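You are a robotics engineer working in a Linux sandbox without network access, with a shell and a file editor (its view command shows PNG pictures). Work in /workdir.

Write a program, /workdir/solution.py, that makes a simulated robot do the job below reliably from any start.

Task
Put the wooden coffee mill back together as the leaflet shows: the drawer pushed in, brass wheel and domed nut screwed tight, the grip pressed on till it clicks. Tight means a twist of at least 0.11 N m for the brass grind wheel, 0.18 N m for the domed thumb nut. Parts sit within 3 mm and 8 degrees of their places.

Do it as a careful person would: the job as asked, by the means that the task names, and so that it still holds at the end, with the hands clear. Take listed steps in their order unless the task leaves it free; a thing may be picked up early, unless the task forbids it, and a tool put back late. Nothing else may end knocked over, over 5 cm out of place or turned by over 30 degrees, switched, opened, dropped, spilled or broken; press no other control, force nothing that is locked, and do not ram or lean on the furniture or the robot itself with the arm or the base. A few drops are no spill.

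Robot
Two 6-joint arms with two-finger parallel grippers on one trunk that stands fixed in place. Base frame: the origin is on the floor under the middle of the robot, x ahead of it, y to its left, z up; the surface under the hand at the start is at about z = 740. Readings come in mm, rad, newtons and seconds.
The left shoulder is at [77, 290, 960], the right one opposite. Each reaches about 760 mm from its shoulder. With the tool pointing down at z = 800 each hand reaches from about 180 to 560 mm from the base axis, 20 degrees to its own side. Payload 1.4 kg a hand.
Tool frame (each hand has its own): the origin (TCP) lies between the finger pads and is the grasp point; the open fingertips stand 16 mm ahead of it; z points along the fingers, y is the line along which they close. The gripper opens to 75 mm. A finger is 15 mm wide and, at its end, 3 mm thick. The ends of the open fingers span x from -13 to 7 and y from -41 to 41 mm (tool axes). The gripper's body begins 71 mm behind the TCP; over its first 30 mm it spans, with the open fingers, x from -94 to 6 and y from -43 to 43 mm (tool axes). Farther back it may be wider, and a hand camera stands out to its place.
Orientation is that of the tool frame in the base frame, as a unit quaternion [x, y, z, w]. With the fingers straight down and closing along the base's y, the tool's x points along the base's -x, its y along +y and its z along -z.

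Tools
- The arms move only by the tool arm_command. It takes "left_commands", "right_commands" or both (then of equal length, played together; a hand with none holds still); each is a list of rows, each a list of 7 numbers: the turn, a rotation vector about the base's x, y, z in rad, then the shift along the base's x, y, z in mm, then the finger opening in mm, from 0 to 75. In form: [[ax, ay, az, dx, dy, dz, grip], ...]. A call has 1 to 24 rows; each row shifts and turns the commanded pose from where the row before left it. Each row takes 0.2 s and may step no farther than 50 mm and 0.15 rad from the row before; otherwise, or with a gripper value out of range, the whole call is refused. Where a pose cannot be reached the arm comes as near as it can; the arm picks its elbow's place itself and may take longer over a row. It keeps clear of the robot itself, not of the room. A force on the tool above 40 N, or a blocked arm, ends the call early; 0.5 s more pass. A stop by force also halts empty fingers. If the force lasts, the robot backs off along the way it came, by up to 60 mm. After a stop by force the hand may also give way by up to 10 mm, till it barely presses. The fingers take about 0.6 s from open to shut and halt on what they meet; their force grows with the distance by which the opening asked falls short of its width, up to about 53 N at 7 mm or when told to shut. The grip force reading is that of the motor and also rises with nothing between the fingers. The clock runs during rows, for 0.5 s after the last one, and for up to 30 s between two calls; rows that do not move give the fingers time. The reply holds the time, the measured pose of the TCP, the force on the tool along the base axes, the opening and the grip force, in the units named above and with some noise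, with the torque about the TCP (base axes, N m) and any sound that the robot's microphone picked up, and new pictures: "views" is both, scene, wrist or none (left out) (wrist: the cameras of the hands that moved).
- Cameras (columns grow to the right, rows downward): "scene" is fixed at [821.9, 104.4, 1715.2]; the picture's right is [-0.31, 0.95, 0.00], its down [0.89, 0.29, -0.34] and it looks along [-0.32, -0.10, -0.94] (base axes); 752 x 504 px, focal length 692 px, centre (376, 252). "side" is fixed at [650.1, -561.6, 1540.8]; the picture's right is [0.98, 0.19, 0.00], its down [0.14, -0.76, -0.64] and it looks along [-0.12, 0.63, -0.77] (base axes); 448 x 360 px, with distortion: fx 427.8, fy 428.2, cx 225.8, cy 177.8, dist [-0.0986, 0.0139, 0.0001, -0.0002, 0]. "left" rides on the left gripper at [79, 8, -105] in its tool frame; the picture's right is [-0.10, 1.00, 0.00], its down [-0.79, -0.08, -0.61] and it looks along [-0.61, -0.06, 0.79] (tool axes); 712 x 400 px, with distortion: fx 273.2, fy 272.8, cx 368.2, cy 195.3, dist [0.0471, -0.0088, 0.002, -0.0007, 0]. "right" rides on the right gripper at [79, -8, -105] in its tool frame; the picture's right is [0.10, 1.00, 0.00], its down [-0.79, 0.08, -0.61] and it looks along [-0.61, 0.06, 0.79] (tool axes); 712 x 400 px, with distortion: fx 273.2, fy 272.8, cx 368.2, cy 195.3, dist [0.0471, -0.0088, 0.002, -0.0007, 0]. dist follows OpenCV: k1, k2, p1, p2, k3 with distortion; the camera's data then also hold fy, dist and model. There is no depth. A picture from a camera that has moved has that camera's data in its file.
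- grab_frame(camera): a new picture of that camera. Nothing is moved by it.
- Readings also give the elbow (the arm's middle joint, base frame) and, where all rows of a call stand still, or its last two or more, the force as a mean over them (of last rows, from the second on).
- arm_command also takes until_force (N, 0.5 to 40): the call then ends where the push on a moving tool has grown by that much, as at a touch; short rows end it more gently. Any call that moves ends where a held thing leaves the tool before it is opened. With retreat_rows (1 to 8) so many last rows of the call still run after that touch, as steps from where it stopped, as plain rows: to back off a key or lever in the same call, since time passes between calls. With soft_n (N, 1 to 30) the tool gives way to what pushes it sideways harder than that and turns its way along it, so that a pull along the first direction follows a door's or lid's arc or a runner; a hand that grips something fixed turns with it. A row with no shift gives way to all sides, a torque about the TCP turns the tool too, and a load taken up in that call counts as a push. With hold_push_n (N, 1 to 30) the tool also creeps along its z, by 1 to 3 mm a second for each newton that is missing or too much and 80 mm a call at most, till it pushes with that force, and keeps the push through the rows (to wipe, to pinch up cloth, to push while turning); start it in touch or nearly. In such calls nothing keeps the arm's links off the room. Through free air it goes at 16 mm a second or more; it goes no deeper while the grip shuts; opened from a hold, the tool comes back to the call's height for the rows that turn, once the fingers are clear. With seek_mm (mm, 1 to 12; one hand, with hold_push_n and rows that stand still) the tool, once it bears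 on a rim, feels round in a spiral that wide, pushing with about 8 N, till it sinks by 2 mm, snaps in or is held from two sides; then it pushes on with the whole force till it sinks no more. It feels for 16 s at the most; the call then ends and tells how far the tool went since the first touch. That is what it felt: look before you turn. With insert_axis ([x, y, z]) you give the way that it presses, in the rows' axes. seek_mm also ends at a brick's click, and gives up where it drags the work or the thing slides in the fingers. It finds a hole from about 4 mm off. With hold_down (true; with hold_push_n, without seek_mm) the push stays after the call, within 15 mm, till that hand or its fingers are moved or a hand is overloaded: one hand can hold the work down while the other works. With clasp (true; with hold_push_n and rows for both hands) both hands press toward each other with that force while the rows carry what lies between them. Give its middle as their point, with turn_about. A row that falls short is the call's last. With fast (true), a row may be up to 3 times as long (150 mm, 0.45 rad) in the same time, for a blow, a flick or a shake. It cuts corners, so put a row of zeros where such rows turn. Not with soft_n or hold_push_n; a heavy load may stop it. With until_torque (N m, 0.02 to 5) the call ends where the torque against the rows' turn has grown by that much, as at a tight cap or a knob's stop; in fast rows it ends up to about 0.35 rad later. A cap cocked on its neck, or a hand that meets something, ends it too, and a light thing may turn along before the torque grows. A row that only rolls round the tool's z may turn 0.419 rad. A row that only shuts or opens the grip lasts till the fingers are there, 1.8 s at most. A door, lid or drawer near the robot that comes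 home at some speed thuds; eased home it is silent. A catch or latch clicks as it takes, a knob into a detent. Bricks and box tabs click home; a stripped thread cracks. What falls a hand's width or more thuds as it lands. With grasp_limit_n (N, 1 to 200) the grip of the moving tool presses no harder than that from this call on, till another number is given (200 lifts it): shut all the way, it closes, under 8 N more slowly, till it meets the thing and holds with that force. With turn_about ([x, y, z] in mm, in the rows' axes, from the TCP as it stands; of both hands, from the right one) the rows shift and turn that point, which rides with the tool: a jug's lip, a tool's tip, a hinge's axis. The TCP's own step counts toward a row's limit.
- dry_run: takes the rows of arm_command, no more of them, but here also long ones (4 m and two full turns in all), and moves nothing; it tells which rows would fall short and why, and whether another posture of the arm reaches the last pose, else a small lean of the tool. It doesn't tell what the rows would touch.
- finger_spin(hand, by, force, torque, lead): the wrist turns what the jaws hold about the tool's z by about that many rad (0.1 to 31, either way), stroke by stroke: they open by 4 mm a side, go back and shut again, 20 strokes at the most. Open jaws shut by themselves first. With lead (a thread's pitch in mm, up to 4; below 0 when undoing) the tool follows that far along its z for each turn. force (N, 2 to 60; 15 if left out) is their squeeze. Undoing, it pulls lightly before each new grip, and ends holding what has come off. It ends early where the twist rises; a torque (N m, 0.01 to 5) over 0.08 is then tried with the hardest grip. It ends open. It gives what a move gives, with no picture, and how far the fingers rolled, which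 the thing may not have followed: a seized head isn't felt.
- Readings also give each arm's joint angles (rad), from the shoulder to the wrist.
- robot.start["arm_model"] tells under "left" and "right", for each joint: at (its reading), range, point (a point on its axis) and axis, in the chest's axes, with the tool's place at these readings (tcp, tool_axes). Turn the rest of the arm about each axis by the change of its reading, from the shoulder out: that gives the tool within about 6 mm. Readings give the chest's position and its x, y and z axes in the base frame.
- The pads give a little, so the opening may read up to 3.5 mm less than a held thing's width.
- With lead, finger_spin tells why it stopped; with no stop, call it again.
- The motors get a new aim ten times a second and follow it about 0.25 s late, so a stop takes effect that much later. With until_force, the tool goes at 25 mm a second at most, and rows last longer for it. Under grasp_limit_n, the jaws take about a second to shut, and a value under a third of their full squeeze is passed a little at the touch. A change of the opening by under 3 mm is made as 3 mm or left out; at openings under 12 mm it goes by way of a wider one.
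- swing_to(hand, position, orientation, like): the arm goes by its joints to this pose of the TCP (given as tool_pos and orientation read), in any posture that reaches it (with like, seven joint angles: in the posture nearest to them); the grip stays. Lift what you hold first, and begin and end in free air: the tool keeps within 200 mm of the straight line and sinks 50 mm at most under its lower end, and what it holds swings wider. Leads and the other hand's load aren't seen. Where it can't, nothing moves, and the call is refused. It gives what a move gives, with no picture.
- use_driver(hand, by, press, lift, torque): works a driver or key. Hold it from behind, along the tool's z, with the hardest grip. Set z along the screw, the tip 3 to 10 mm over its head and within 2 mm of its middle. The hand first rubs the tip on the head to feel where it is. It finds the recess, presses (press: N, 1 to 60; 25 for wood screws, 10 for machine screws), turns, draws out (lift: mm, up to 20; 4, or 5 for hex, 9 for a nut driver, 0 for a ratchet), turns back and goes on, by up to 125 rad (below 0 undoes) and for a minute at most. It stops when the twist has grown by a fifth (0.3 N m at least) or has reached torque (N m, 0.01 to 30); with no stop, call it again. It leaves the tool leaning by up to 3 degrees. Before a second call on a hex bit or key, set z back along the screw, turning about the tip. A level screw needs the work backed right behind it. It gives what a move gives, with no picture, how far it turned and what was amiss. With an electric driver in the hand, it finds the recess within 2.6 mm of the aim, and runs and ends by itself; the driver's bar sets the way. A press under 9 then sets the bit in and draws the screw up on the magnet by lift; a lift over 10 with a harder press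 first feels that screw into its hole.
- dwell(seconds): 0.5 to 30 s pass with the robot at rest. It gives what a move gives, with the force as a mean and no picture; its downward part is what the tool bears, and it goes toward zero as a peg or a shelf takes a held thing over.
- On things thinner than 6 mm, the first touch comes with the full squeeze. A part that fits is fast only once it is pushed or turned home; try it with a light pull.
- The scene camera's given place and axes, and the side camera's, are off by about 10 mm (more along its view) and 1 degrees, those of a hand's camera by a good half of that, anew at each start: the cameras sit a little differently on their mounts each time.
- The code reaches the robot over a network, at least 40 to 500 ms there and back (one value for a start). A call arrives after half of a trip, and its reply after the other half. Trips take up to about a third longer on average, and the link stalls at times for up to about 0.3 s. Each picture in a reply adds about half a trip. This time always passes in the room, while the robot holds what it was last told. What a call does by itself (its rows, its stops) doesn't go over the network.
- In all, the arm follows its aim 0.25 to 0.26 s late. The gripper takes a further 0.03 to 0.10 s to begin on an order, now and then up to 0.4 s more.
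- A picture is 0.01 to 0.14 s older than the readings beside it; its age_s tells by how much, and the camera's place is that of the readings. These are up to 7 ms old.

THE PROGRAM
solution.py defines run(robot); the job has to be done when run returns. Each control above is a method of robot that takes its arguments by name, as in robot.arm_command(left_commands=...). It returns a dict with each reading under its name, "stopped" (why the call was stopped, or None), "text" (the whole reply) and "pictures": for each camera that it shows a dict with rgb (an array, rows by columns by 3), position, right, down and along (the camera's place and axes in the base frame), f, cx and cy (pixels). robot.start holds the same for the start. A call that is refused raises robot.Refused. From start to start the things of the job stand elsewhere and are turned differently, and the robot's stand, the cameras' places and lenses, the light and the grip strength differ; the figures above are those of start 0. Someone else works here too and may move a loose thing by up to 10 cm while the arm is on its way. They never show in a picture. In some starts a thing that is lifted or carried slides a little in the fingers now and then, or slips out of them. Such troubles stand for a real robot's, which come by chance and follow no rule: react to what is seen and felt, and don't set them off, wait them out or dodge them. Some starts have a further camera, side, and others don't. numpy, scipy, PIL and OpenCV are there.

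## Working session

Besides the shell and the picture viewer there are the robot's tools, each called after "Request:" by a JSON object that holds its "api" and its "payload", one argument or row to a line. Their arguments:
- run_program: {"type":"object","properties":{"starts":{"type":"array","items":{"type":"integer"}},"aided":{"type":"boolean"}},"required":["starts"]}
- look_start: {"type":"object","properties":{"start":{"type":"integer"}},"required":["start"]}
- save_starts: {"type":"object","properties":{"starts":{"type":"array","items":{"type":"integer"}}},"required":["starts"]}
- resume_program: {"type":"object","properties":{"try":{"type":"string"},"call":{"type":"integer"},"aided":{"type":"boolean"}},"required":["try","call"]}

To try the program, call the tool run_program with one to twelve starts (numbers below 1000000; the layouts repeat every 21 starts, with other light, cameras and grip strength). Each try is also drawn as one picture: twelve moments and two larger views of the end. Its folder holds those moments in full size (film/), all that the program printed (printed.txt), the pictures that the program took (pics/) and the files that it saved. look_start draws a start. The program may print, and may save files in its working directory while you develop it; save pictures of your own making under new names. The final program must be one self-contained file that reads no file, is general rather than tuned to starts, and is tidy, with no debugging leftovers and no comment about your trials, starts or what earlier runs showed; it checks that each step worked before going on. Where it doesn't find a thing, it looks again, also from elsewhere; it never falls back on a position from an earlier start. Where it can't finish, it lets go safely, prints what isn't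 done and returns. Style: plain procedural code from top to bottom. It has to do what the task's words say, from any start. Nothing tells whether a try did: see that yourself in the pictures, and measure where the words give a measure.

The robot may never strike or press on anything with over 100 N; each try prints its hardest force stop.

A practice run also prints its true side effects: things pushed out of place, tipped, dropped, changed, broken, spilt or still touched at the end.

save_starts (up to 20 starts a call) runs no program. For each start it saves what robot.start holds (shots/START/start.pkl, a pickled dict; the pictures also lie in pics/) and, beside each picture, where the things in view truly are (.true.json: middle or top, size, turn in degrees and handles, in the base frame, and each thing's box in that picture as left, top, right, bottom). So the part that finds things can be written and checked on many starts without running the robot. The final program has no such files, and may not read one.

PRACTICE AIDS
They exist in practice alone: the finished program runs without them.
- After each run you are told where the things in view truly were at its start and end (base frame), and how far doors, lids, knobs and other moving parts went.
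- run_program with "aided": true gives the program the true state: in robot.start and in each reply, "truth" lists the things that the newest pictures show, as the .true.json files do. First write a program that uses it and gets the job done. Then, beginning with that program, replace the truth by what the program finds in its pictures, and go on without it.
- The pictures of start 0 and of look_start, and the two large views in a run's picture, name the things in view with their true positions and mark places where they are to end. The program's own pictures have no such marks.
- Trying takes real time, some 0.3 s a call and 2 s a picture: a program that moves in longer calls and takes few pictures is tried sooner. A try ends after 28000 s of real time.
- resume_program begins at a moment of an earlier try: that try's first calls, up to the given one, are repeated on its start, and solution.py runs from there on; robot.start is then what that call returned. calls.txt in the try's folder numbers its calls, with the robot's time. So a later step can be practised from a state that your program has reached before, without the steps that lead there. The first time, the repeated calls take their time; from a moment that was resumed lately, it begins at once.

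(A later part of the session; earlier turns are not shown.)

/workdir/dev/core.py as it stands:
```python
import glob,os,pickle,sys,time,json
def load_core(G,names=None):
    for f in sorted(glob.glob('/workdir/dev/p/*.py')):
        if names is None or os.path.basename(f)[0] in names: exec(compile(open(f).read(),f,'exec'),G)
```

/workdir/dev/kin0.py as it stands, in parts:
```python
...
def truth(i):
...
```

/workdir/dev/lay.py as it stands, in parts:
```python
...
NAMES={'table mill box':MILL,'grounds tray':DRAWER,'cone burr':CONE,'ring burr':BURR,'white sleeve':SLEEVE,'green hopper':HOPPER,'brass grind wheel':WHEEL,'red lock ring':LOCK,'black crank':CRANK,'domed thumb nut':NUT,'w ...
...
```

```bash
cd /workdir/dev; cat x_base.py x_col.py e3.py; cat t2.py t4.py kin0.py tile.py; rm -f views.pkl views2.pkl; df -h /workdir | tail -1
```

```text
import numpy as np, cv2, pickle, time
from scipy.spatial.transform import Rotation as Rot
np.set_printoptions(precision=2,suppress=True,linewidth=160)
SIDE={'left':1.0,'right':-1.0}
UP=np.array([0,0,1.0])
LF=np.hypot(245,60); AF=np.arctan2(60,245)
def ik(hand,p,R):
    """canonical joints (azimuth, shoulder, elbow, wrist pitch, wrist swing, roll)"""
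    x,y,z=R[:,0],R[:,1],R[:,2]
    W=p-166.3*z-44*x-np.array([60,300*SIDE[hand],960])
    a=np.arctan2(W[1],W[0]); e=np.array([np.cos(a),np.sin(a),0]); l=np.array([-e[1],e[0],0])
    s=np.arcsin(np.clip(z@l,-1,1)); pit=np.arctan2(z@e,-z[2])
    r=W@e-20-74*np.sin(pit); h=W[2]+74*np.cos(pit)
    d=np.hypot(r,h); c=(d*d-264**2-LF**2)/(2*264*LF)
    if c>1: return None
    b=np.arccos(c)
    q2=np.arctan2(r,h)-np.arctan2(LF*np.sin(b),264+LF*np.cos(b))
    q3=b+AF
    q4=np.pi-pit-q2-q3
    x0=-(np.cos(pit)*e+np.sin(pit)*UP); y0=np.cross(z,x0)
    q6=np.arctan2(x@y0,x@x0)
    return np.array([a,q2,q3,q4,s,q6])
def fk(hand,q):
    a,q2,q3,q4,s,q6=q
    e=np.array([np.cos(a),np.sin(a),0]); l=np.array([-e[1],e[0],0])
    S=np.array([60,300*SIDE[hand],960])+20*e
    E=S+264*(np.sin(q2)*e+np.cos(q2)*UP)
    J=E+LF*(np.sin(q2+q3-AF)*e+np.cos(q2+q3-AF)*UP)
    pit=np.pi-q2-q3-q4
    u=np.sin(pit)*e-np.cos(pit)*UP
    z=np.cos(s)*u+np.sin(s)*l
    x0=-(np.cos(pit)*e+np.sin(pit)*UP); y0=np.cross(z,x0)
    x=np.cos(q6)*x0+np.sin(q6)*y0
    return J+74*u+166.3*z+44*x, np.column_stack([x,np.cross(z,x),z])
def canon(hand,j):
    g=-SIDE[hand]
    return np.array([g*j[0],j[1],j[3],j[4],-g*(j[5]-np.pi/2),g*j[6]])
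def tool(h,p,roll=0.0):
    """heading, pitch in degrees"""
    h,p=np.radians(h),np.radians(p)
    e=np.array([np.cos(h),np.sin(h),0])
    z=np.sin(p)*e-np.cos(p)*UP; x=-np.cos(p)*e-np.sin(p)*UP
    return np.column_stack([x,np.cross(z,x),z])@Rot.from_rotvec([0,0,np.radians(roll)]).as_matrix()
S={}
def meas(hand,r=None):
    r=r or S['last']
    return np.array(r[hand+'_tool_pos']),Rot.from_quat(r[hand+'_orientation']).as_matrix()
def init(robot):
    S['robot']=robot; S['last']=robot.start; S['log']=[]
    S['cmd']={h:meas(h) for h in SIDE}; S['grip']={h:min(75.0,max(0.0,robot.start[h+'_finger_gap'])) for h in SIDE}
def call(name,**kw):
    r=getattr(S['robot'],name)(**kw)
    if 'left_tool_pos' in r: S['last']=r
    if r.get('stopped'): print('STOPPED',name,r['stopped'])
    return r
def send(hand,poses,grip=None,**kw):
    if grip is not None: S['grip'][hand]=grip
    p0,R0=S['cmd'][hand]; rows=[]
    for p,R in poses:
        rows.append([*map(float,Rot.from_matrix(R@R0.T).as_rotvec()),*map(float,p-p0),float(S['grip'][hand])]); p0,R0=p,R
    S['cmd'][hand]=(p0,R0)
    for i in range(0,len(rows),24):
        r=call('arm_command',**{hand+'_commands':rows[i:i+24]},**kw)
        if r['stopped']: S['cmd'][hand]=meas(hand); break
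    return r
def line(hand,p,R=None,step=30,turn=0.12,**kw):
    p0,R0=S['cmd'][hand]; R=R0 if R is None else R; p=np.array(p,float)
    w=Rot.from_matrix(R@R0.T).as_rotvec()
    n=int(max(1,np.ceil(np.linalg.norm(p-p0)/step),np.ceil(np.linalg.norm(w)/turn)))
    return send(hand,[(p0+(p-p0)*k/n,Rot.from_rotvec(w*k/n).as_matrix()@R0) for k in range(1,n+1)],**kw)
def joint(hand,p,R,step=35,turn=0.12,**kw):
    q0=ik(hand,*S['cmd'][hand]); q1=ik(hand,np.array(p,float),R)
    P=[fk(hand,q0+(q1-q0)*t) for t in np.linspace(0,1,201)]
    c=np.r_[0,np.cumsum([max(np.linalg.norm(b[0]-a[0])/step,Rot.from_matrix(b[1]@a[1].T).magnitude()/turn) for a,b in zip(P,P[1:])])]
    n=int(max(1,np.ceil(c[-1])))
    ts=np.interp(np.arange(1,n+1)*c[-1]/n,c,np.linspace(0,1,201))
    return send(hand,[fk(hand,q0+(q1-q0)*t) for t in ts],**kw)
def snap(cam,tag=''):
    r=S['robot'].grab_frame(camera=cam)
    rec={'tag':tag,'cam':cam,'pic':r['pictures'][cam],'truth':r.get('truth'),'read':{k:v for k,v in S['last'].items() if k not in('pictures','text','truth')}}
    S['log'].append(rec); return rec
def dump(): pickle.dump(S['log'],open('log.pkl','wb'))
def rep(hand,tag=''):
    p,R=meas(hand); c,C=S['cmd'][hand]; r=S['last']
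    print(tag,hand,'t',r['time_s'],'p',p,'err',p-c,'rot',np.degrees(Rot.from_matrix(R@C.T).as_rotvec()),'F',r[hand+'_force'],'T',r[hand+'_torque'],'gap',r[hand+'_finger_gap'],r[hand+'_grasp_force'])
def cam_to(hand,c,h,p):
    R=tool(h,p); return np.array(c,float)-R@np.array([79,8*SIDE[hand],-105]),R
def things(r):
    T={}
    for t in r['truth']['things'] if isinstance(r['truth'],dict) else r['truth']:
        n=t['name']
        if n=='leaflet' and t['centre'][1]<-400: n='leaflet2'
        T[n]=t
    return T
def fkv(hand,Q):
    a,q2,q3,q4,s,q6=[Q[...,i,None] for i in range(6)]
    o=np.zeros_like(a)
    e=np.concatenate([np.cos(a),np.sin(a),o],-1); l=np.concatenate([-np.sin(a),np.cos(a),o],-1)
    Sh=np.array([60,300*SIDE[hand],960])+20*e
    E=Sh+264*(np.sin(q2)*e+np.cos(q2)*UP)
    f=np.sin(q2+q3)*e+np.cos(q2+q3)*UP; n=-np.cos(q2+q3)*e+np.sin(q2+q3)*UP
    J=E+245*f+60*n
    pit=np.pi-q2-q3-q4
    u=np.sin(pit)*e-np.cos(pit)*UP
    z=np.cos(s)*u+np.sin(s)*l
    x0=-(np.cos(pit)*e+np.sin(pit)*UP); y0=np.cross(z,x0)
    x=np.cos(q6)*x0+np.sin(q6)*y0
    W=J+74*u
    return W+166.3*z+44*x, np.stack([x,np.cross(z,x),z],-1), (Sh,E,E+60*n+40*f,J,W,W-55*x0,J-45*x0)
def tool_spheres(hand,g):
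    L=[]
    for s in (-1,1):
        for x,y,z,r in [(-2,1.5,11,6),(-4,2,2,9),(-6,3,-12,12),(-2,6,-30,11),(-20,6,-30,12),(-4,12,-52,13),(-28,10,-52,14),(-6,14,-70,13),(-35,12,-70,14),(-62,12,-72,14)]:
            L.append([x,s*(g/2+y),z,r])
    for x in (-10,-44,-78):
        for y in (-34,0,34): L.append([x,y,-86,19])
    for z in (-110,-135,-160,-180): L.append([-44,0,z,33])
    for t in np.linspace(0,1,6): L.append([-14+(84+14)*t,8*SIDE[hand]*t,-115,9])
    L.append([84,8*SIDE[hand],-111,17])
    return np.array(L,float)
def spheres(hand,Q,g):
    p,R,(Sh,E,F,J,W,M,N)=fkv(hand,Q); T=tool_spheres(hand,g)
    C=[p[:,None]+np.einsum('nij,mj->nmi',R,T[:,:3])]; r=list(T[:,3])
    for A,B,n,rad in [(Sh,E,12,27),(F,J,9,26)]:
        t=np.linspace(0,1,n)[None,:,None]; C.append(A[:,None]*(1-t)+B[:,None]*t); r+=[rad]*n
    C.append(np.stack([E,J,M,N],1)); r+=[45,42,38,30]
    return np.concatenate(C,1),np.array(r)
def local(C,c,yaw):
    d=C-np.array(c); cs,sn=np.cos(yaw),np.sin(yaw)
    return np.stack([d[...,0]*cs+d[...,1]*sn,-d[...,0]*sn+d[...,1]*cs,d[...,2]],-1)
def sd_box(C,c,size,yaw):
    d=np.abs(local(C,c,yaw))-np.array(size)/2
    return np.linalg.norm(np.maximum(d,0),axis=-1)+np.minimum(d.max(-1),0)
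def sd_tent(C,c,yaw):
    L=local(C,[c[0],c[1],740],yaw); u,v,z=np.abs(L[...,0])-210,np.abs(L[...,1]),L[...,2]
    t=np.clip(((v-96)*-92+z*265)/(92**2+265**2),0,1)
    d=np.hypot(v-96+92*t,z-265*t); ins=((v-96)*265+z*92<0)&(z<265)
    d=np.where(ins,-d,d)
    return np.hypot(np.maximum(d,0),np.maximum(u,0))+np.minimum(np.maximum(d,u),0)
def clear(hand,Q,g,T,skip=()):
    C,r=spheres(hand,np.atleast_2d(Q),g); D=C[...,2]-740
    for n,t in T.items():
        if n in skip: continue
        c=t['centre']; yaw=np.radians(t['yaw'])
        if n.startswith('leaflet'): d=sd_tent(C,c,yaw)
        elif n=='table mill box':
            d=np.minimum(np.minimum(sd_box(C,[c[0],c[1],745],[128,128,10],yaw),sd_box(C,[c[0],c[1],783],[118,118,86],yaw)),sd_box(C,[c[0],c[1],835],[10,10,190],yaw))
        else: d=sd_box(C,c,t['size'],yaw)
        D=np.minimum(D,d)
    return (D-r).min(1)
QLO=np.array([-1.2,-1.5,0.42,-1.5,-1.5,-2.02]); QHI=np.array([1.2,2.02,3.0,1.5,1.5,2.02])
def okq(q): return q is not None and (q>QLO).all() and (q<QHI).all()
def seg_ok(hand,a,b,g,T,m):
    n=int(np.abs(b-a).max()/0.015)+2
    return clear(hand,a+(b-a)*np.linspace(0,1,n)[:,None],g,T).min()>m
RNG=np.random.default_rng(1)
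def route(hand,q1,T,m=12):
    q0=ik(hand,*S['cmd'][hand]); g=S['grip'][hand]
    m=min(m,clear(hand,q0,g,T)[0]-1,clear(hand,q1,g,T)[0]-1)
    if seg_ok(hand,q0,q1,g,T,m): return [q1]
    for k in range(600):
        sp=0.1+0.6*k/600
        a=np.clip(q0+RNG.normal(0,sp,6)*[.5,1,1,1,.5,.5]-[0,sp,0,0,0,0],QLO,QHI); b=np.clip(q1+RNG.normal(0,sp,6)*[.5,1,1,1,.5,.5]-[0,sp,0,0,0,0],QLO,QHI)
        if seg_ok(hand,q0,a,g,T,m) and seg_ok(hand,b,q1,g,T,m) and seg_ok(hand,a,b,g,T,m): return [a,b,q1]
    raise RuntimeError('no route')
def go(hand,p,R,T,m=12):
    for q in route(hand,ik(hand,np.array(p,float),R),T,m):
        P,Rq=fk(hand,q); joint(hand,P,Rq)
def all_things(robot):
    T={'leaflet':{'centre':[272,0,873],'yaw':90},'leaflet2':{'centre':[261,-620,873],'yaw':90}}
    T.update(things(robot.start)); return T
def run(robot):
    init(robot); T=all_things(robot); M=np.array(T['table mill box']['centre'][:2]+[820])
    for h in SIDE: line(h,S['cmd'][h][0]+[10,0,55])
    for h in SIDE: go(h,[380,420*SIDE[h],1030],tool(0,10),T)
    rng=np.random.default_rng(5)
    for h in SIDE:
        poses=[]
        while len(poses)<26:
            c=np.array([rng.uniform(380,640),SIDE[h]*rng.uniform(40,330),rng.uniform(830,1050)])
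            d=M-c; hd=np.degrees(np.arctan2(d[1],d[0]))+rng.uniform(-25,25)
            p=np.degrees(np.arctan2(np.hypot(d[0],d[1]),-d[2]))-38+rng.uniform(0,25)
            if not -5<p<55: continue
            P,R=cam_to(h,c,hd,p); R=R@Rot.from_rotvec([0,0,rng.uniform(-.25,.25)]).as_matrix()
            q=ik(h,P,R)
            if okq(q) and clear(h,q,75,T)[0]>28: poses.append((q,P,R))
        cur=ik(h,*S['cmd'][h])
        while poses:
            k=int(np.argmin([np.abs(x[0]-cur).sum() for x in poses])); cur,P,R=poses.pop(k)
            go(h,P+[0,0,8],R,T,20); call('dwell',seconds=0.5); rec=snap(h,'cal'); rec['cmd']=S['cmd'][h]
        go(h,[480,330*SIDE[h],900],tool(0,5),T)
        for g in (75,60,45,30,15,0,75):
            line(h,S['cmd'][h][0],grip=g); call('dwell',seconds=0.5); snap(h,f'open{g}')
    snap('scene','end')
    dump()
from core import *; load_core(globals())
np.set_printoptions(precision=2,suppress=True,linewidth=170)
def to_rays(view,px):
    n=cv2.undistortPointsIter(np.asarray(px,float)[:,None],view['lens'],view['dist'],None,None,(3,20,1e-9))[:,0]; return np.c_[n,np.ones(len(n))]
def campose(p):
    U,_,V=np.linalg.svd(np.column_stack([p['right'],p['down'],p['along']])); return pose_of(U@V,p['position'])
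def loadviews(run):
    L=pickle.load(open(f'/workdir/runs/{run}/log.pkl','rb')); out=[]
    for v in L:
        h=v['cam']; p=v['pic']
        if h not in SIDE: continue
        tool=pose_of(Rotation.from_quat(v['read'][h+'_orientation']).as_matrix(),v['read'][h+'_tool_pos'])
        if h not in ARM: ARM[h]=dict(mount=np.linalg.inv(tool)@campose(p))
        q=unchain(h,campose(p)@np.linalg.inv(ARM[h]['mount'])); lag=unchain(h,pose_of(v['cmd'][1],v['cmd'][0]))-q if 'cmd' in v else np.zeros(6)
        out.append(dict(tag=v['tag'],camera=h,rgb=p['rgb'],lens=np.array([[p['f'],0,p['cx']-.5],[0,p['fy'],p['cy']-.5],[0,0,1]]),dist=np.array(p['dist'],float),joints=q,lag=lag,gap=v['read'][h+'_finger_gap']))
    for h in SIDE:
        G=np.array([v['rgb'].mean(2) for v in out if v['camera']==h and v['tag']=='cal']); m=(np.percentile(G,80,axis=0)<np.percentile(G,80)*.7).astype(np.uint8); m[:140]=0; m[330:,100:640]=1
        for v in out:
            if v['camera']==h: v['free']=1-cv2.dilate(m,np.ones((9,9),np.uint8))
    return out
if __name__=='__main__':
  RES={}
  for run in ['005_start3','006_start7','006_start1','006_start8']:
    ARM.clear(); allv=loadviews(run); vs=[v for v in allv if v['tag']=='cal']; t=time.time(); n=calibrate(vs); print(run,'t',time.time()-t,n.min(),np.median(n))
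    full=np.array([v['pose'] for v in vs]); E=np.array([ARM[h]['errors'] for h in SIDE]); RES[run]=(allv,{h:dict(ARM[h]) for h in SIDE})
    d=step_between(modelled_cameras(vs,E)[0],full); print(' res',d[:,:3].std(0),np.degrees(d[:,3:].std(0)))
    for e in E: print('  ',np.degrees(e[OFFSET]),np.degrees(e[SAG]),e[PLAY],e[MOUNT][:3],np.degrees(e[MOUNT][3:]),e[BASE][:3],np.degrees(e[BASE][3:]))
    for k in (10,14):
        rng=np.random.default_rng(k); idx=np.r_[rng.permutation(26)[:k],26+rng.permutation(26)[:k]]; sub=[dict(vs[i]) for i in idx]; t=time.time(); n=calibrate(sub)
        E2=np.array([ARM[h]['errors'] for h in SIDE]); P=modelled_cameras(vs,E2)[0]
        Rr=Rotation.from_matrix(full[:,:3,:3]@np.swapaxes(P[:,:3,:3],1,2)).mean().as_matrix(); G=pose_of(Rr,(full[:,:3,3]-P[:,:3,3]@Rr.T).mean(0)); d=step_between(G@P,full)
        print(' k',k,'t %.1f'%(time.time()-t),n.min(),'err',d[:,:3].std(0),np.degrees(d[:,3:].std(0)),'mount diff',(E2-E)[:,MOUNT][:,:3].ravel())
  pickle.dump(RES,open('cal4.pkl','wb'))
from t2 import *
from tile import *
from types import SimpleNamespace as NS
RES=pickle.load(open('cal4.pkl','rb'))
def finger(p,**k):
    p=vars(p); Z=[-66,-54,-38,-23,-8,p['z1'],p['z0']]; R=[]
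    for z,i in zip(Z,[5,5,4,3,2,1,0]):
        f={5:p['f5'],4:p['f5']*.75+p['f1']*.25,3:p['f5']*.5+p['f1']*.5,2:p['f5']*.26+p['f1']*.74,1:p['f1'],0:p['f0']}[i]; b=p[f'b{i}']; t=p[f't{i}']
        R.append([[f-p['s']*t,t,z],[b+(f-b)*.55,t*.6,z],[b,p['y0'],z],[f,p['y0'],z]])
    R=np.array(R,float); R=np.concatenate([[R[0].mean(0)*np.ones((4,1))],R,[R[-1].mean(0)*np.ones((4,1))]])
    return model(tube(R),**k)
def mirror(sh,s):
    m=np.array([1,s,1.]); return {**sh,'points':sh['points']*m,'along':sh['along']*m,'normals':sh['normals']*m,'triangles':(sh['triangles']*m)[:,::s]}
D=dict(y0=0.,s=.3,b5=-60,f5=11,t5=25,b4=-47,t4=18,b3=-36,t3=12,b2=-25,t2=7,b1=-11,f1=6.5,t1=3,b0=-7,f0=3.5,t0=2.,z0=15.5,z1=11.5)
sets=[]
for run,(allv,A) in RES.items():
    ARM.update(A)
    for h in SIDE:
        M=mount_of(h,ARM[h]['errors']); vs=[v for v in allv if v['camera']==h and 'open' in v['tag']][:6]
        for v in vs:
            v['pose']=M; v['image']=cv2.GaussianBlur(v['rgb'].astype('f4'),(0,0),.6); v['free']=np.zeros((400,712),np.uint8); v['free'][3:275,3:-3]=1
        sets.append([vs,np.eye(4),run+h])
def rim(v,sh,pl,scr):
    i=outline(v,{**sh,'sharp':sh['sharp']&False},pl,scr); return i
def go(free,reaches):
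    for reach in reaches:
        sh=finger(NS(**D)); dP=[(finger(NS(**{**D,k:D[k]+.01}),counts=sh['counts'])['points']-sh['points'])/.01 for k in free]
        n=len(free)+6*len(sets); H=np.zeros((n,n)); g=np.zeros(n); E=[]
        for si,(vs,T,_) in enumerate(sets):
            for v in vs:
                for s in (1,-1):
                    P=T@upright([0,s*v['gap']/2,0]); m=mirror(sh,s); Ci=np.linalg.inv(v['pose'])
                    i=rim(v,m,Ci@P,[apply(Ci@T@upright([0,-s*v['gap']/2,0]),mirror(sh,-s)['triangles'])])
                    if v['gap']<5: i=i[sh['points'][i,1]>1.5]
                    X,off,rate,w=edge_rows(v,m,P,i,reach); J=np.zeros((len(i),n)); E+=list(abs(off))
                    for k in range(len(free)): J[:,k]=(rate*dP[k][i]*[1,s,1]).sum(1)
                    J[:,len(free)+6*si:][:,:6]=np.c_[rate,np.cross(X,rate)]; H+=J.T@(J*w[:,None]); g+=J.T@(w*off)
        sg=np.r_[[5.]*len(free),np.tile([2,2,2,.008,.008,.008],len(sets))]; dev=np.r_[[D[k]-D0[k] for k in free],np.concatenate([step_between(np.eye(4),s[1]) for s in sets])]
        Mn=np.c_[np.zeros((6,len(free))),np.tile(np.diag([10,10,10,1e3,1e3,1e3]),len(sets))]; dx=np.linalg.solve(H+np.diag(1/sg**2)+Mn.T@Mn,g-dev/sg**2-Mn.T@Mn@dev)
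        for k,nm in enumerate(free): D[nm]+=dx[k]
        for si,s in enumerate(sets): s[1]=nudged(s[1],dx[len(free)+6*si:][:6])
    print(np.median(E),{k:round(float(v),1) for k,v in D.items()})
D0=dict(D)
go(list(D),(10,8,6,5,4,3,3,2,2,1.5,1.5,1.5,1.5))
for s in sets: d=step_between(np.eye(4),s[1]); print(s[2],d[:3],np.degrees(d[3:]))
sh=finger(NS(**D)); ims=[]
for vs,T,_ in sets[4:6]:
  for v in vs[0],vs[3]:
    im=cv2.resize(gam(v['rgb'][140:320,170:570,::-1].copy(),.6),None,fx=1.75,fy=1.75,interpolation=cv2.INTER_CUBIC)
    for s in (1,-1):
        pl=np.linalg.inv(v['pose'])@T@upright([0,s*v['gap']/2,0]); m=mirror(sh,s)
        for p in (to_pixels(v,apply(pl,m['points'][rim(v,m,pl,[])]))-[170,140]+.5)*1.75-.5: cv2.circle(im,(int(p[0]*8),int(p[1]*8)),6,(255,0,255),-1,cv2.LINE_AA,3)
    ims.append(im)
tile(ims,2,'/workdir/v/a.png')
import numpy as np, pickle, json
from scipy.spatial.transform import Rotation as Rot
def load(i): return pickle.load(open(f'/workdir/shots/{i}/start.pkl','rb'))
def truth(i):
    T={}
    for c in ['scene','left','right','side']:
        try:
            for t in json.load(open(f'/workdir/shots/{i}/pics/000_{c}.true.json'))['things']:
                n=t['name']
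                if n=='leaflet' and t['centre'][1]<-400: n='leaflet2'
                T[n]=t
        except FileNotFoundError: pass
    return T
def fk(m,q):
    R=np.eye(3); t=np.zeros(3); pts=[];axs=[]
    for a,p,w,x in zip(m['at'],m['point'],m['axis'],q):
        p=np.array(p);w=np.array(w)
        pts.append(R@p+t); axs.append(R@w)
        if np.linalg.norm(w)<.5: continue
        r=Rot.from_rotvec(w/np.linalg.norm(w)*(x-a)).as_matrix()
        t=t+R@(p-r@p); R=R@r
    return R@np.array(m['tcp'])+t, R@np.array(m['tool_axes']).T, np.array(pts), np.array(axs)
if __name__=='__main__':
    np.set_printoptions(precision=2,suppress=True,linewidth=150)
    for i in (0,1,5):
        s=load(i)
        for h in ('left','right'):
            m=s['arm_model'][h]
            p,R,pts,axs=fk(m,[0,0,0,np.pi/2,np.pi/2,np.pi/2,0])
            print(i,h,p,R.ravel()); print(pts.ravel()); print(axs.ravel())
            print(m['range'])
    for i in range(20):
        T=truth(i); s=load(i)
        out=[]
        for n,hand in [('table mill box',-1),('table mill box',1),('grounds tray',-1),('cone burr',-1),('white sleeve',-1),('domed thumb nut',1),('wooden crank grip',1)]:
            c=T[n]['centre']; out.append('%s %d/%d'%(n.split()[-1],np.hypot(c[0]-60,c[1]-300*hand),np.degrees(np.arctan2(c[1]-300*hand,c[0]-60))))
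        print(i,out, {k:(round(v['f'],1),v['rgb'].shape[:2]) for k,v in s['pictures'].items() if k in('left','side')})
import sys,cv2,numpy as np
def tile(ims,cols,out,scale=1.0,labels=None):
    h=max(i.shape[0] for i in ims); w=max(i.shape[1] for i in ims)
    rows=-(-len(ims)//cols); T=np.zeros((rows*h,cols*w,3),np.uint8)
    for k,im in enumerate(ims):
        im=im.copy()
        if labels: cv2.putText(im,str(labels[k]),(4,16),0,0.5,(0,255,255),1)
        T[k//cols*h:k//cols*h+im.shape[0],k%cols*w:k%cols*w+im.shape[1]]=im
    if scale!=1: T=cv2.resize(T,None,fx=scale,fy=scale,interpolation=cv2.INTER_CUBIC if scale>1 else cv2.INTER_AREA)
    cv2.imwrite(out,T)
def gam(im,g=0.6): return (255*(im/255.)**g).astype(np.uint8)
if __name__=='__main__':
    cols=int(sys.argv[1]); sc=float(sys.argv[2]); g=float(sys.argv[3])
    tile([gam(cv2.imread(f),g) for f in sys.argv[4:]],cols,'/workdir/v/a.png',sc,[f.split('/')[-1][:-4] for f in sys.argv[4:]])
/dev/vda        252G  2.4G   79G   3% /
```

View /workdir/start0/pics/000_scene.png

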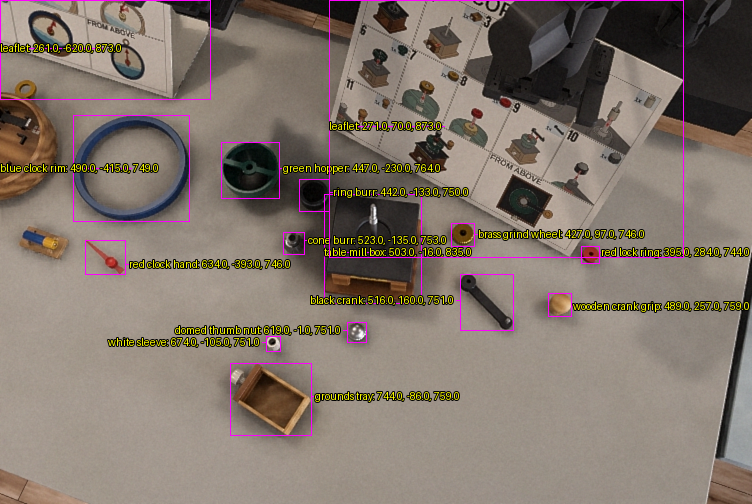

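```bash
cd /workdir/dev; cat > lay4.py <<'E'
from lay import *
for i in range(20):
    T=kin0.truth(i)
    print(i,' '.join('%s(%d,%d,%d)'%({'table mill box':'MILL','grounds tray':'tray','cone burr':'cone','ring burr':'ring','white sleeve':'slv','green hopper':'hop','brass grind wheel':'whl','red lock ring':'lock','black crank':'crk','domed thumb nut':'nut','wooden crank grip':'grp','leaflet':'lf'}[n],*T[n]['centre'][:2],T[n]['yaw']) for n in NAMES if n in T))
E
python3 lay4.py; cat plot.py lay2.py; cat /workdir/shots/1/pics/000_scene.true.json | head -c 1500
```

```text
0 MILL(503,-16,102) tray(744,-86,-12) cone(523,-135,94) ring(442,-133,84) slv(674,-105,97) hop(447,-230,93) whl(427,97,78) lock(395,284,73) crk(516,160,61) nut(619,-1,74) grp(489,257,98) lf(271,70,78)
1 MILL(524,-15,87) tray(655,-159,21) cone(518,-150,118) ring(438,-157,74) slv(528,-219,88) hop(437,-252,90) whl(458,93,105) lock(446,145,80) crk(547,153,66) nut(679,117,68) grp(734,121,99)
2 MILL(452,-7,80) tray(717,-169,12) cone(516,-125,66) ring(414,-128,80) slv(632,-144,119) hop(426,-232,107) whl(474,122,94) lock(406,151,77) crk(574,118,98) nut(661,-20,79) grp(496,192,55) lf(261,-10,90)
3 MILL(500,-14,84) tray(743,-79,8) cone(608,-64,64) ring(473,-151,81) slv(514,-216,65) hop(440,-246,99) whl(404,91,96) lock(519,233,82) crk(564,133,102) nut(624,44,70) grp(502,105,50)
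4 MILL(464,9,95) tray(707,-144,22) cone(641,3,61) ring(456,-99,87) slv(534,-237,67) hop(452,-217,91) whl(452,121,123) lock(482,209,79) crk(538,175,91) nut(607,90,126) grp(724,163,91) lf(267,-3,90)
5 MILL(484,-11,79) tray(650,-213,-17) cone(610,-86,124) ring(456,-158,98) slv(576,-138,95) hop(455,-261,76) whl(420,111,88) lock(553,112,104) crk(487,161,94) nut(566,163,64) grp(543,216,121)
6 MILL(461,-7,98) tray(647,-232,39) cone(646,-55,68) ring(422,-164,85) slv(519,-127,76) hop(454,-255,80) whl(453,137,73) lock(439,230,94) crk(550,142,56) nut(603,62,64) grp(627,218,115) lf(275,-13,89)
7 MILL(471,-4,103) tray(688,-62,10) cone(550,-126,72) ring(470,-129,121) slv(584,-198,61) hop(434,-252,94) whl(410,109,76) lock(405,160,79) crk(510,205,122) nut(622,51,111) grp(517,122,70) lf(269,3,91)
8 MILL(500,-17,100) tray(694,-115,-14) cone(529,-148,98) ring(430,-129,88) slv(559,-245,108) hop(461,-235,81) whl(423,137,83) lock(492,211,86) crk(546,149,74) nut(655,151,104) grp(612,253,116)
9 MILL(483,-19,82) tray(644,-218,28) cone(612,-36,112) ring(439,-134,74) slv(565,-184,92) hop(471,-228,83) whl(426,112,100) lock(440,207,82) crk(504,142,98) nut(693,45,114) grp(567,108,73) lf(278,-25,86)
10 MILL(529,-2,101) tray(714,-161,-15) cone(493,-127,94) ring(435,-148,78) slv(557,-231,117) hop(444,-238,93) whl(426,119,105) lock(449,195,72) crk(531,158,63) nut(642,97,60) grp(513,285,72) lf(286,-4,90)
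11 MILL(465,-23,92) tray(638,-147,14) cone(505,-138,68) ring(427,-175,81) slv(517,-215,93) hop(449,-265,90) whl(442,122,120) lock(477,229,105) crk(570,153,89) nut(571,30,83) grp(722,130,101) lf(282,-24,88)
12 MILL(444,-13,94) tray(704,-155,-34) cone(567,-98,100) ring(464,-122,87) slv(417,-152,98) hop(468,-238,101) whl(414,123,63) lock(464,184,97) crk(559,114,100) nut(680,53,99) grp(579,238,88)
13 MILL(451,3,79) tray(751,-80,13) cone(550,-119,114) ring(462,-121,72) slv(508,-208,72) hop(418,-241,86) whl(400,143,83) lock(482,211,112) crk(527,186,90) nut(633,20,63) grp(723,72,104)
14 MILL(446,-6,83) tray(616,-181,-12) cone(639,-37,118) ring(451,-120,76) slv(533,-230,100) hop(430,-224,71) whl(434,129,116) lock(415,237,113) crk(508,143,122) nut(562,1,104) grp(750,128,120) lf(261,-10,90)
15 MILL(465,-2,105) tray(633,-86,12) cone(542,-165,119) ring(423,-125,100) slv(563,-219,114) hop(450,-230,110) whl(428,121,81) lock(550,218,88) crk(573,107,85) nut(693,26,108) grp(491,234,123) lf(261,-10,90)
16 MILL(464,1,79) tray(718,-129,-5) cone(519,-112,83) ring(442,-120,75) slv(571,-117,87) hop(464,-222,92) whl(444,144,87) lock(430,227,110) crk(542,176,94) nut(605,92,76) grp(533,281,125) lf(266,1,89)
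17 MILL(445,-1,85) tray(688,-205,32) cone(510,-146,91) ring(428,-135,108) slv(589,-147,84) hop(461,-255,116) whl(444,113,104) lock(468,218,57) crk(545,155,104) nut(636,82,122) grp(497,271,86)
18 MILL(455,8,84) tray(711,-83,10) cone(606,-44,65) ring(450,-113,92) slv(534,-182,77) hop(441,-228,79) whl(431,126,59) lock(407,204,111) crk(511,188,72) nut(705,9,127) grp(631,97,76)
19 MILL(462,5,97) tray(631,-182,-27) cone(571,-46,65) ring(457,-118,116) slv(540,-137,93) hop(435,-239,55) whl(436,123,94) lock(462,193,74) crk(528,184,97) nut(623,84,114) grp(546,285,55)
COL={'mill box':(60,100,160),'drawer':(30,130,220),'cone burr':(120,120,120),'ring burr':(0,0,0),'sleeve':(255,200,100),'hopper':(40,140,40),'brass wheel':(0,200,220),'lock ring':(0,0,255),'crank':(50,50,50),'domed nut':(255,0,255),'grip':(100,170,230),'leaflet':(200,200,200)}
def plot(W,label='',s=0.46,extra=()):
    im=np.full((int(620*s),int(700*s),3),255,np.uint8); f=lambda P:np.rint(np.c_[(350-P[:,1]),(820-P[:,0])]*s).astype(np.int32)
    for x in range(300,801,100): cv2.line(im,(0,int((820-x)*s)),(999,int((820-x)*s)),(235,235,235),1)
    for h in SIDE: cv2.circle(im,tuple(f(np.array([[60,300*SIDE[h],0]]))[0]),int(660*s),(255,220,220),1)
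    for n,P in W.items():
        for l,hf,r in SOLIDS[n]:
            if r: pts=level(np.arange(20)*np.pi/10)*r
            else: pts=np.array([[a,b,c] for a in(-1,1) for b in(-1,1) for c in(-1,1)])*hf
            cv2.fillConvexPoly(im,cv2.convexHull(f(apply(P@l,pts))),COL[n])
    if 'mill box' in W: cv2.polylines(im,[f(apply(W['mill box'],[[-26,-64,0],[26,-64,0]]))],False,(0,0,255),2)
    for pts,rad in extra:
        for p,r in zip(f(pts),rad): cv2.circle(im,tuple(p),max(1,int(r*s)),(255,120,0),1)
    cv2.putText(im,label,(3,14),0,.5,(0,0,0),1); im[-1]=0; im[:,-1]=0
    return im
from lay import *
from tile import *
exec(open('plot.py').read())
ims=[]
for i in range(20): setup(i); ims.append(plot(WORLD,str(i)))
tile(ims,5,'/workdir/v/a.png')
{"time_s": 0.0, "things": [{"name": "table mill box", "centre": [524.0, -15.0, 835.0], "size": [128.0, 128.0, 190.0], "yaw": 87.0, "tilt": 0, "foot_top_z": [740.0, 930.0], "box": [365, 219, 459, 319]}, {"name": "cone burr", "centre": [518.0, -150.0, 753.0], "size": [30.0, 30.0, 26.0], "yaw": 118.0, "tilt": 0, "foot_top_z": [740.0, 766.0], "box": [424, 191, 442, 209]}, {"name": "ring burr", "centre": [438.0, -157.0, 750.0], "size": [44.0, 43.0, 20.0], "yaw": 74.0, "tilt": 0, "foot_top_z": [740.0, 760.0], "box": [466, 192, 493, 220]}, {"name": "white sleeve", "centre": [528.0, -219.0, 751.0], "size": [16.0, 16.0, 22.0], "yaw": 88.0, "tilt": 0, "foot_top_z": [740.0, 762.0], "box": [432, 154, 442, 167]}, {"name": "green hopper", "centre": [437.0, -252.0, 764.0], "size": [84.0, 82.0, 49.0], "yaw": 90.0, "tilt": 0, "foot_top_z": [740.0, 789.0], "box": [469, 124, 520, 174]}, {"name": "red lock ring", "centre": [446.0, 145.0, 744.0], "size": [24.0, 24.0, 8.0], "yaw": 80.0, "tilt": 0, "foot_top_z": [740.0, 748.0], "box": [428, 370, 443, 385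]}, {"name": "black crank", "centre": [547.0, 153.0, 751.0], "size": [98.0, 22.0, 22.0], "yaw": 66.0, "tilt": 0, "foot_top_z": [740.0, 762.0], "box": [353, 342, 396, 393]}, {"name": "grounds tray", "centre": [655.0, -159.0, 759.0], "size": [56.0, 106.0, 38.0], "yaw": 21.0, "tilt": 0, "foot_top_z": [740.0, 778.0], "box": [339, 143, 377, 208]}, {"name": "brass grind wheel", "centre": [458.0, 93.0, 746.0], "size": [32.0, 32.0, 12.0], "yaw": 105.0, "til
```

```bash
cd /workdir/dev; python3 lay2.py
```

```text
(no output)
```

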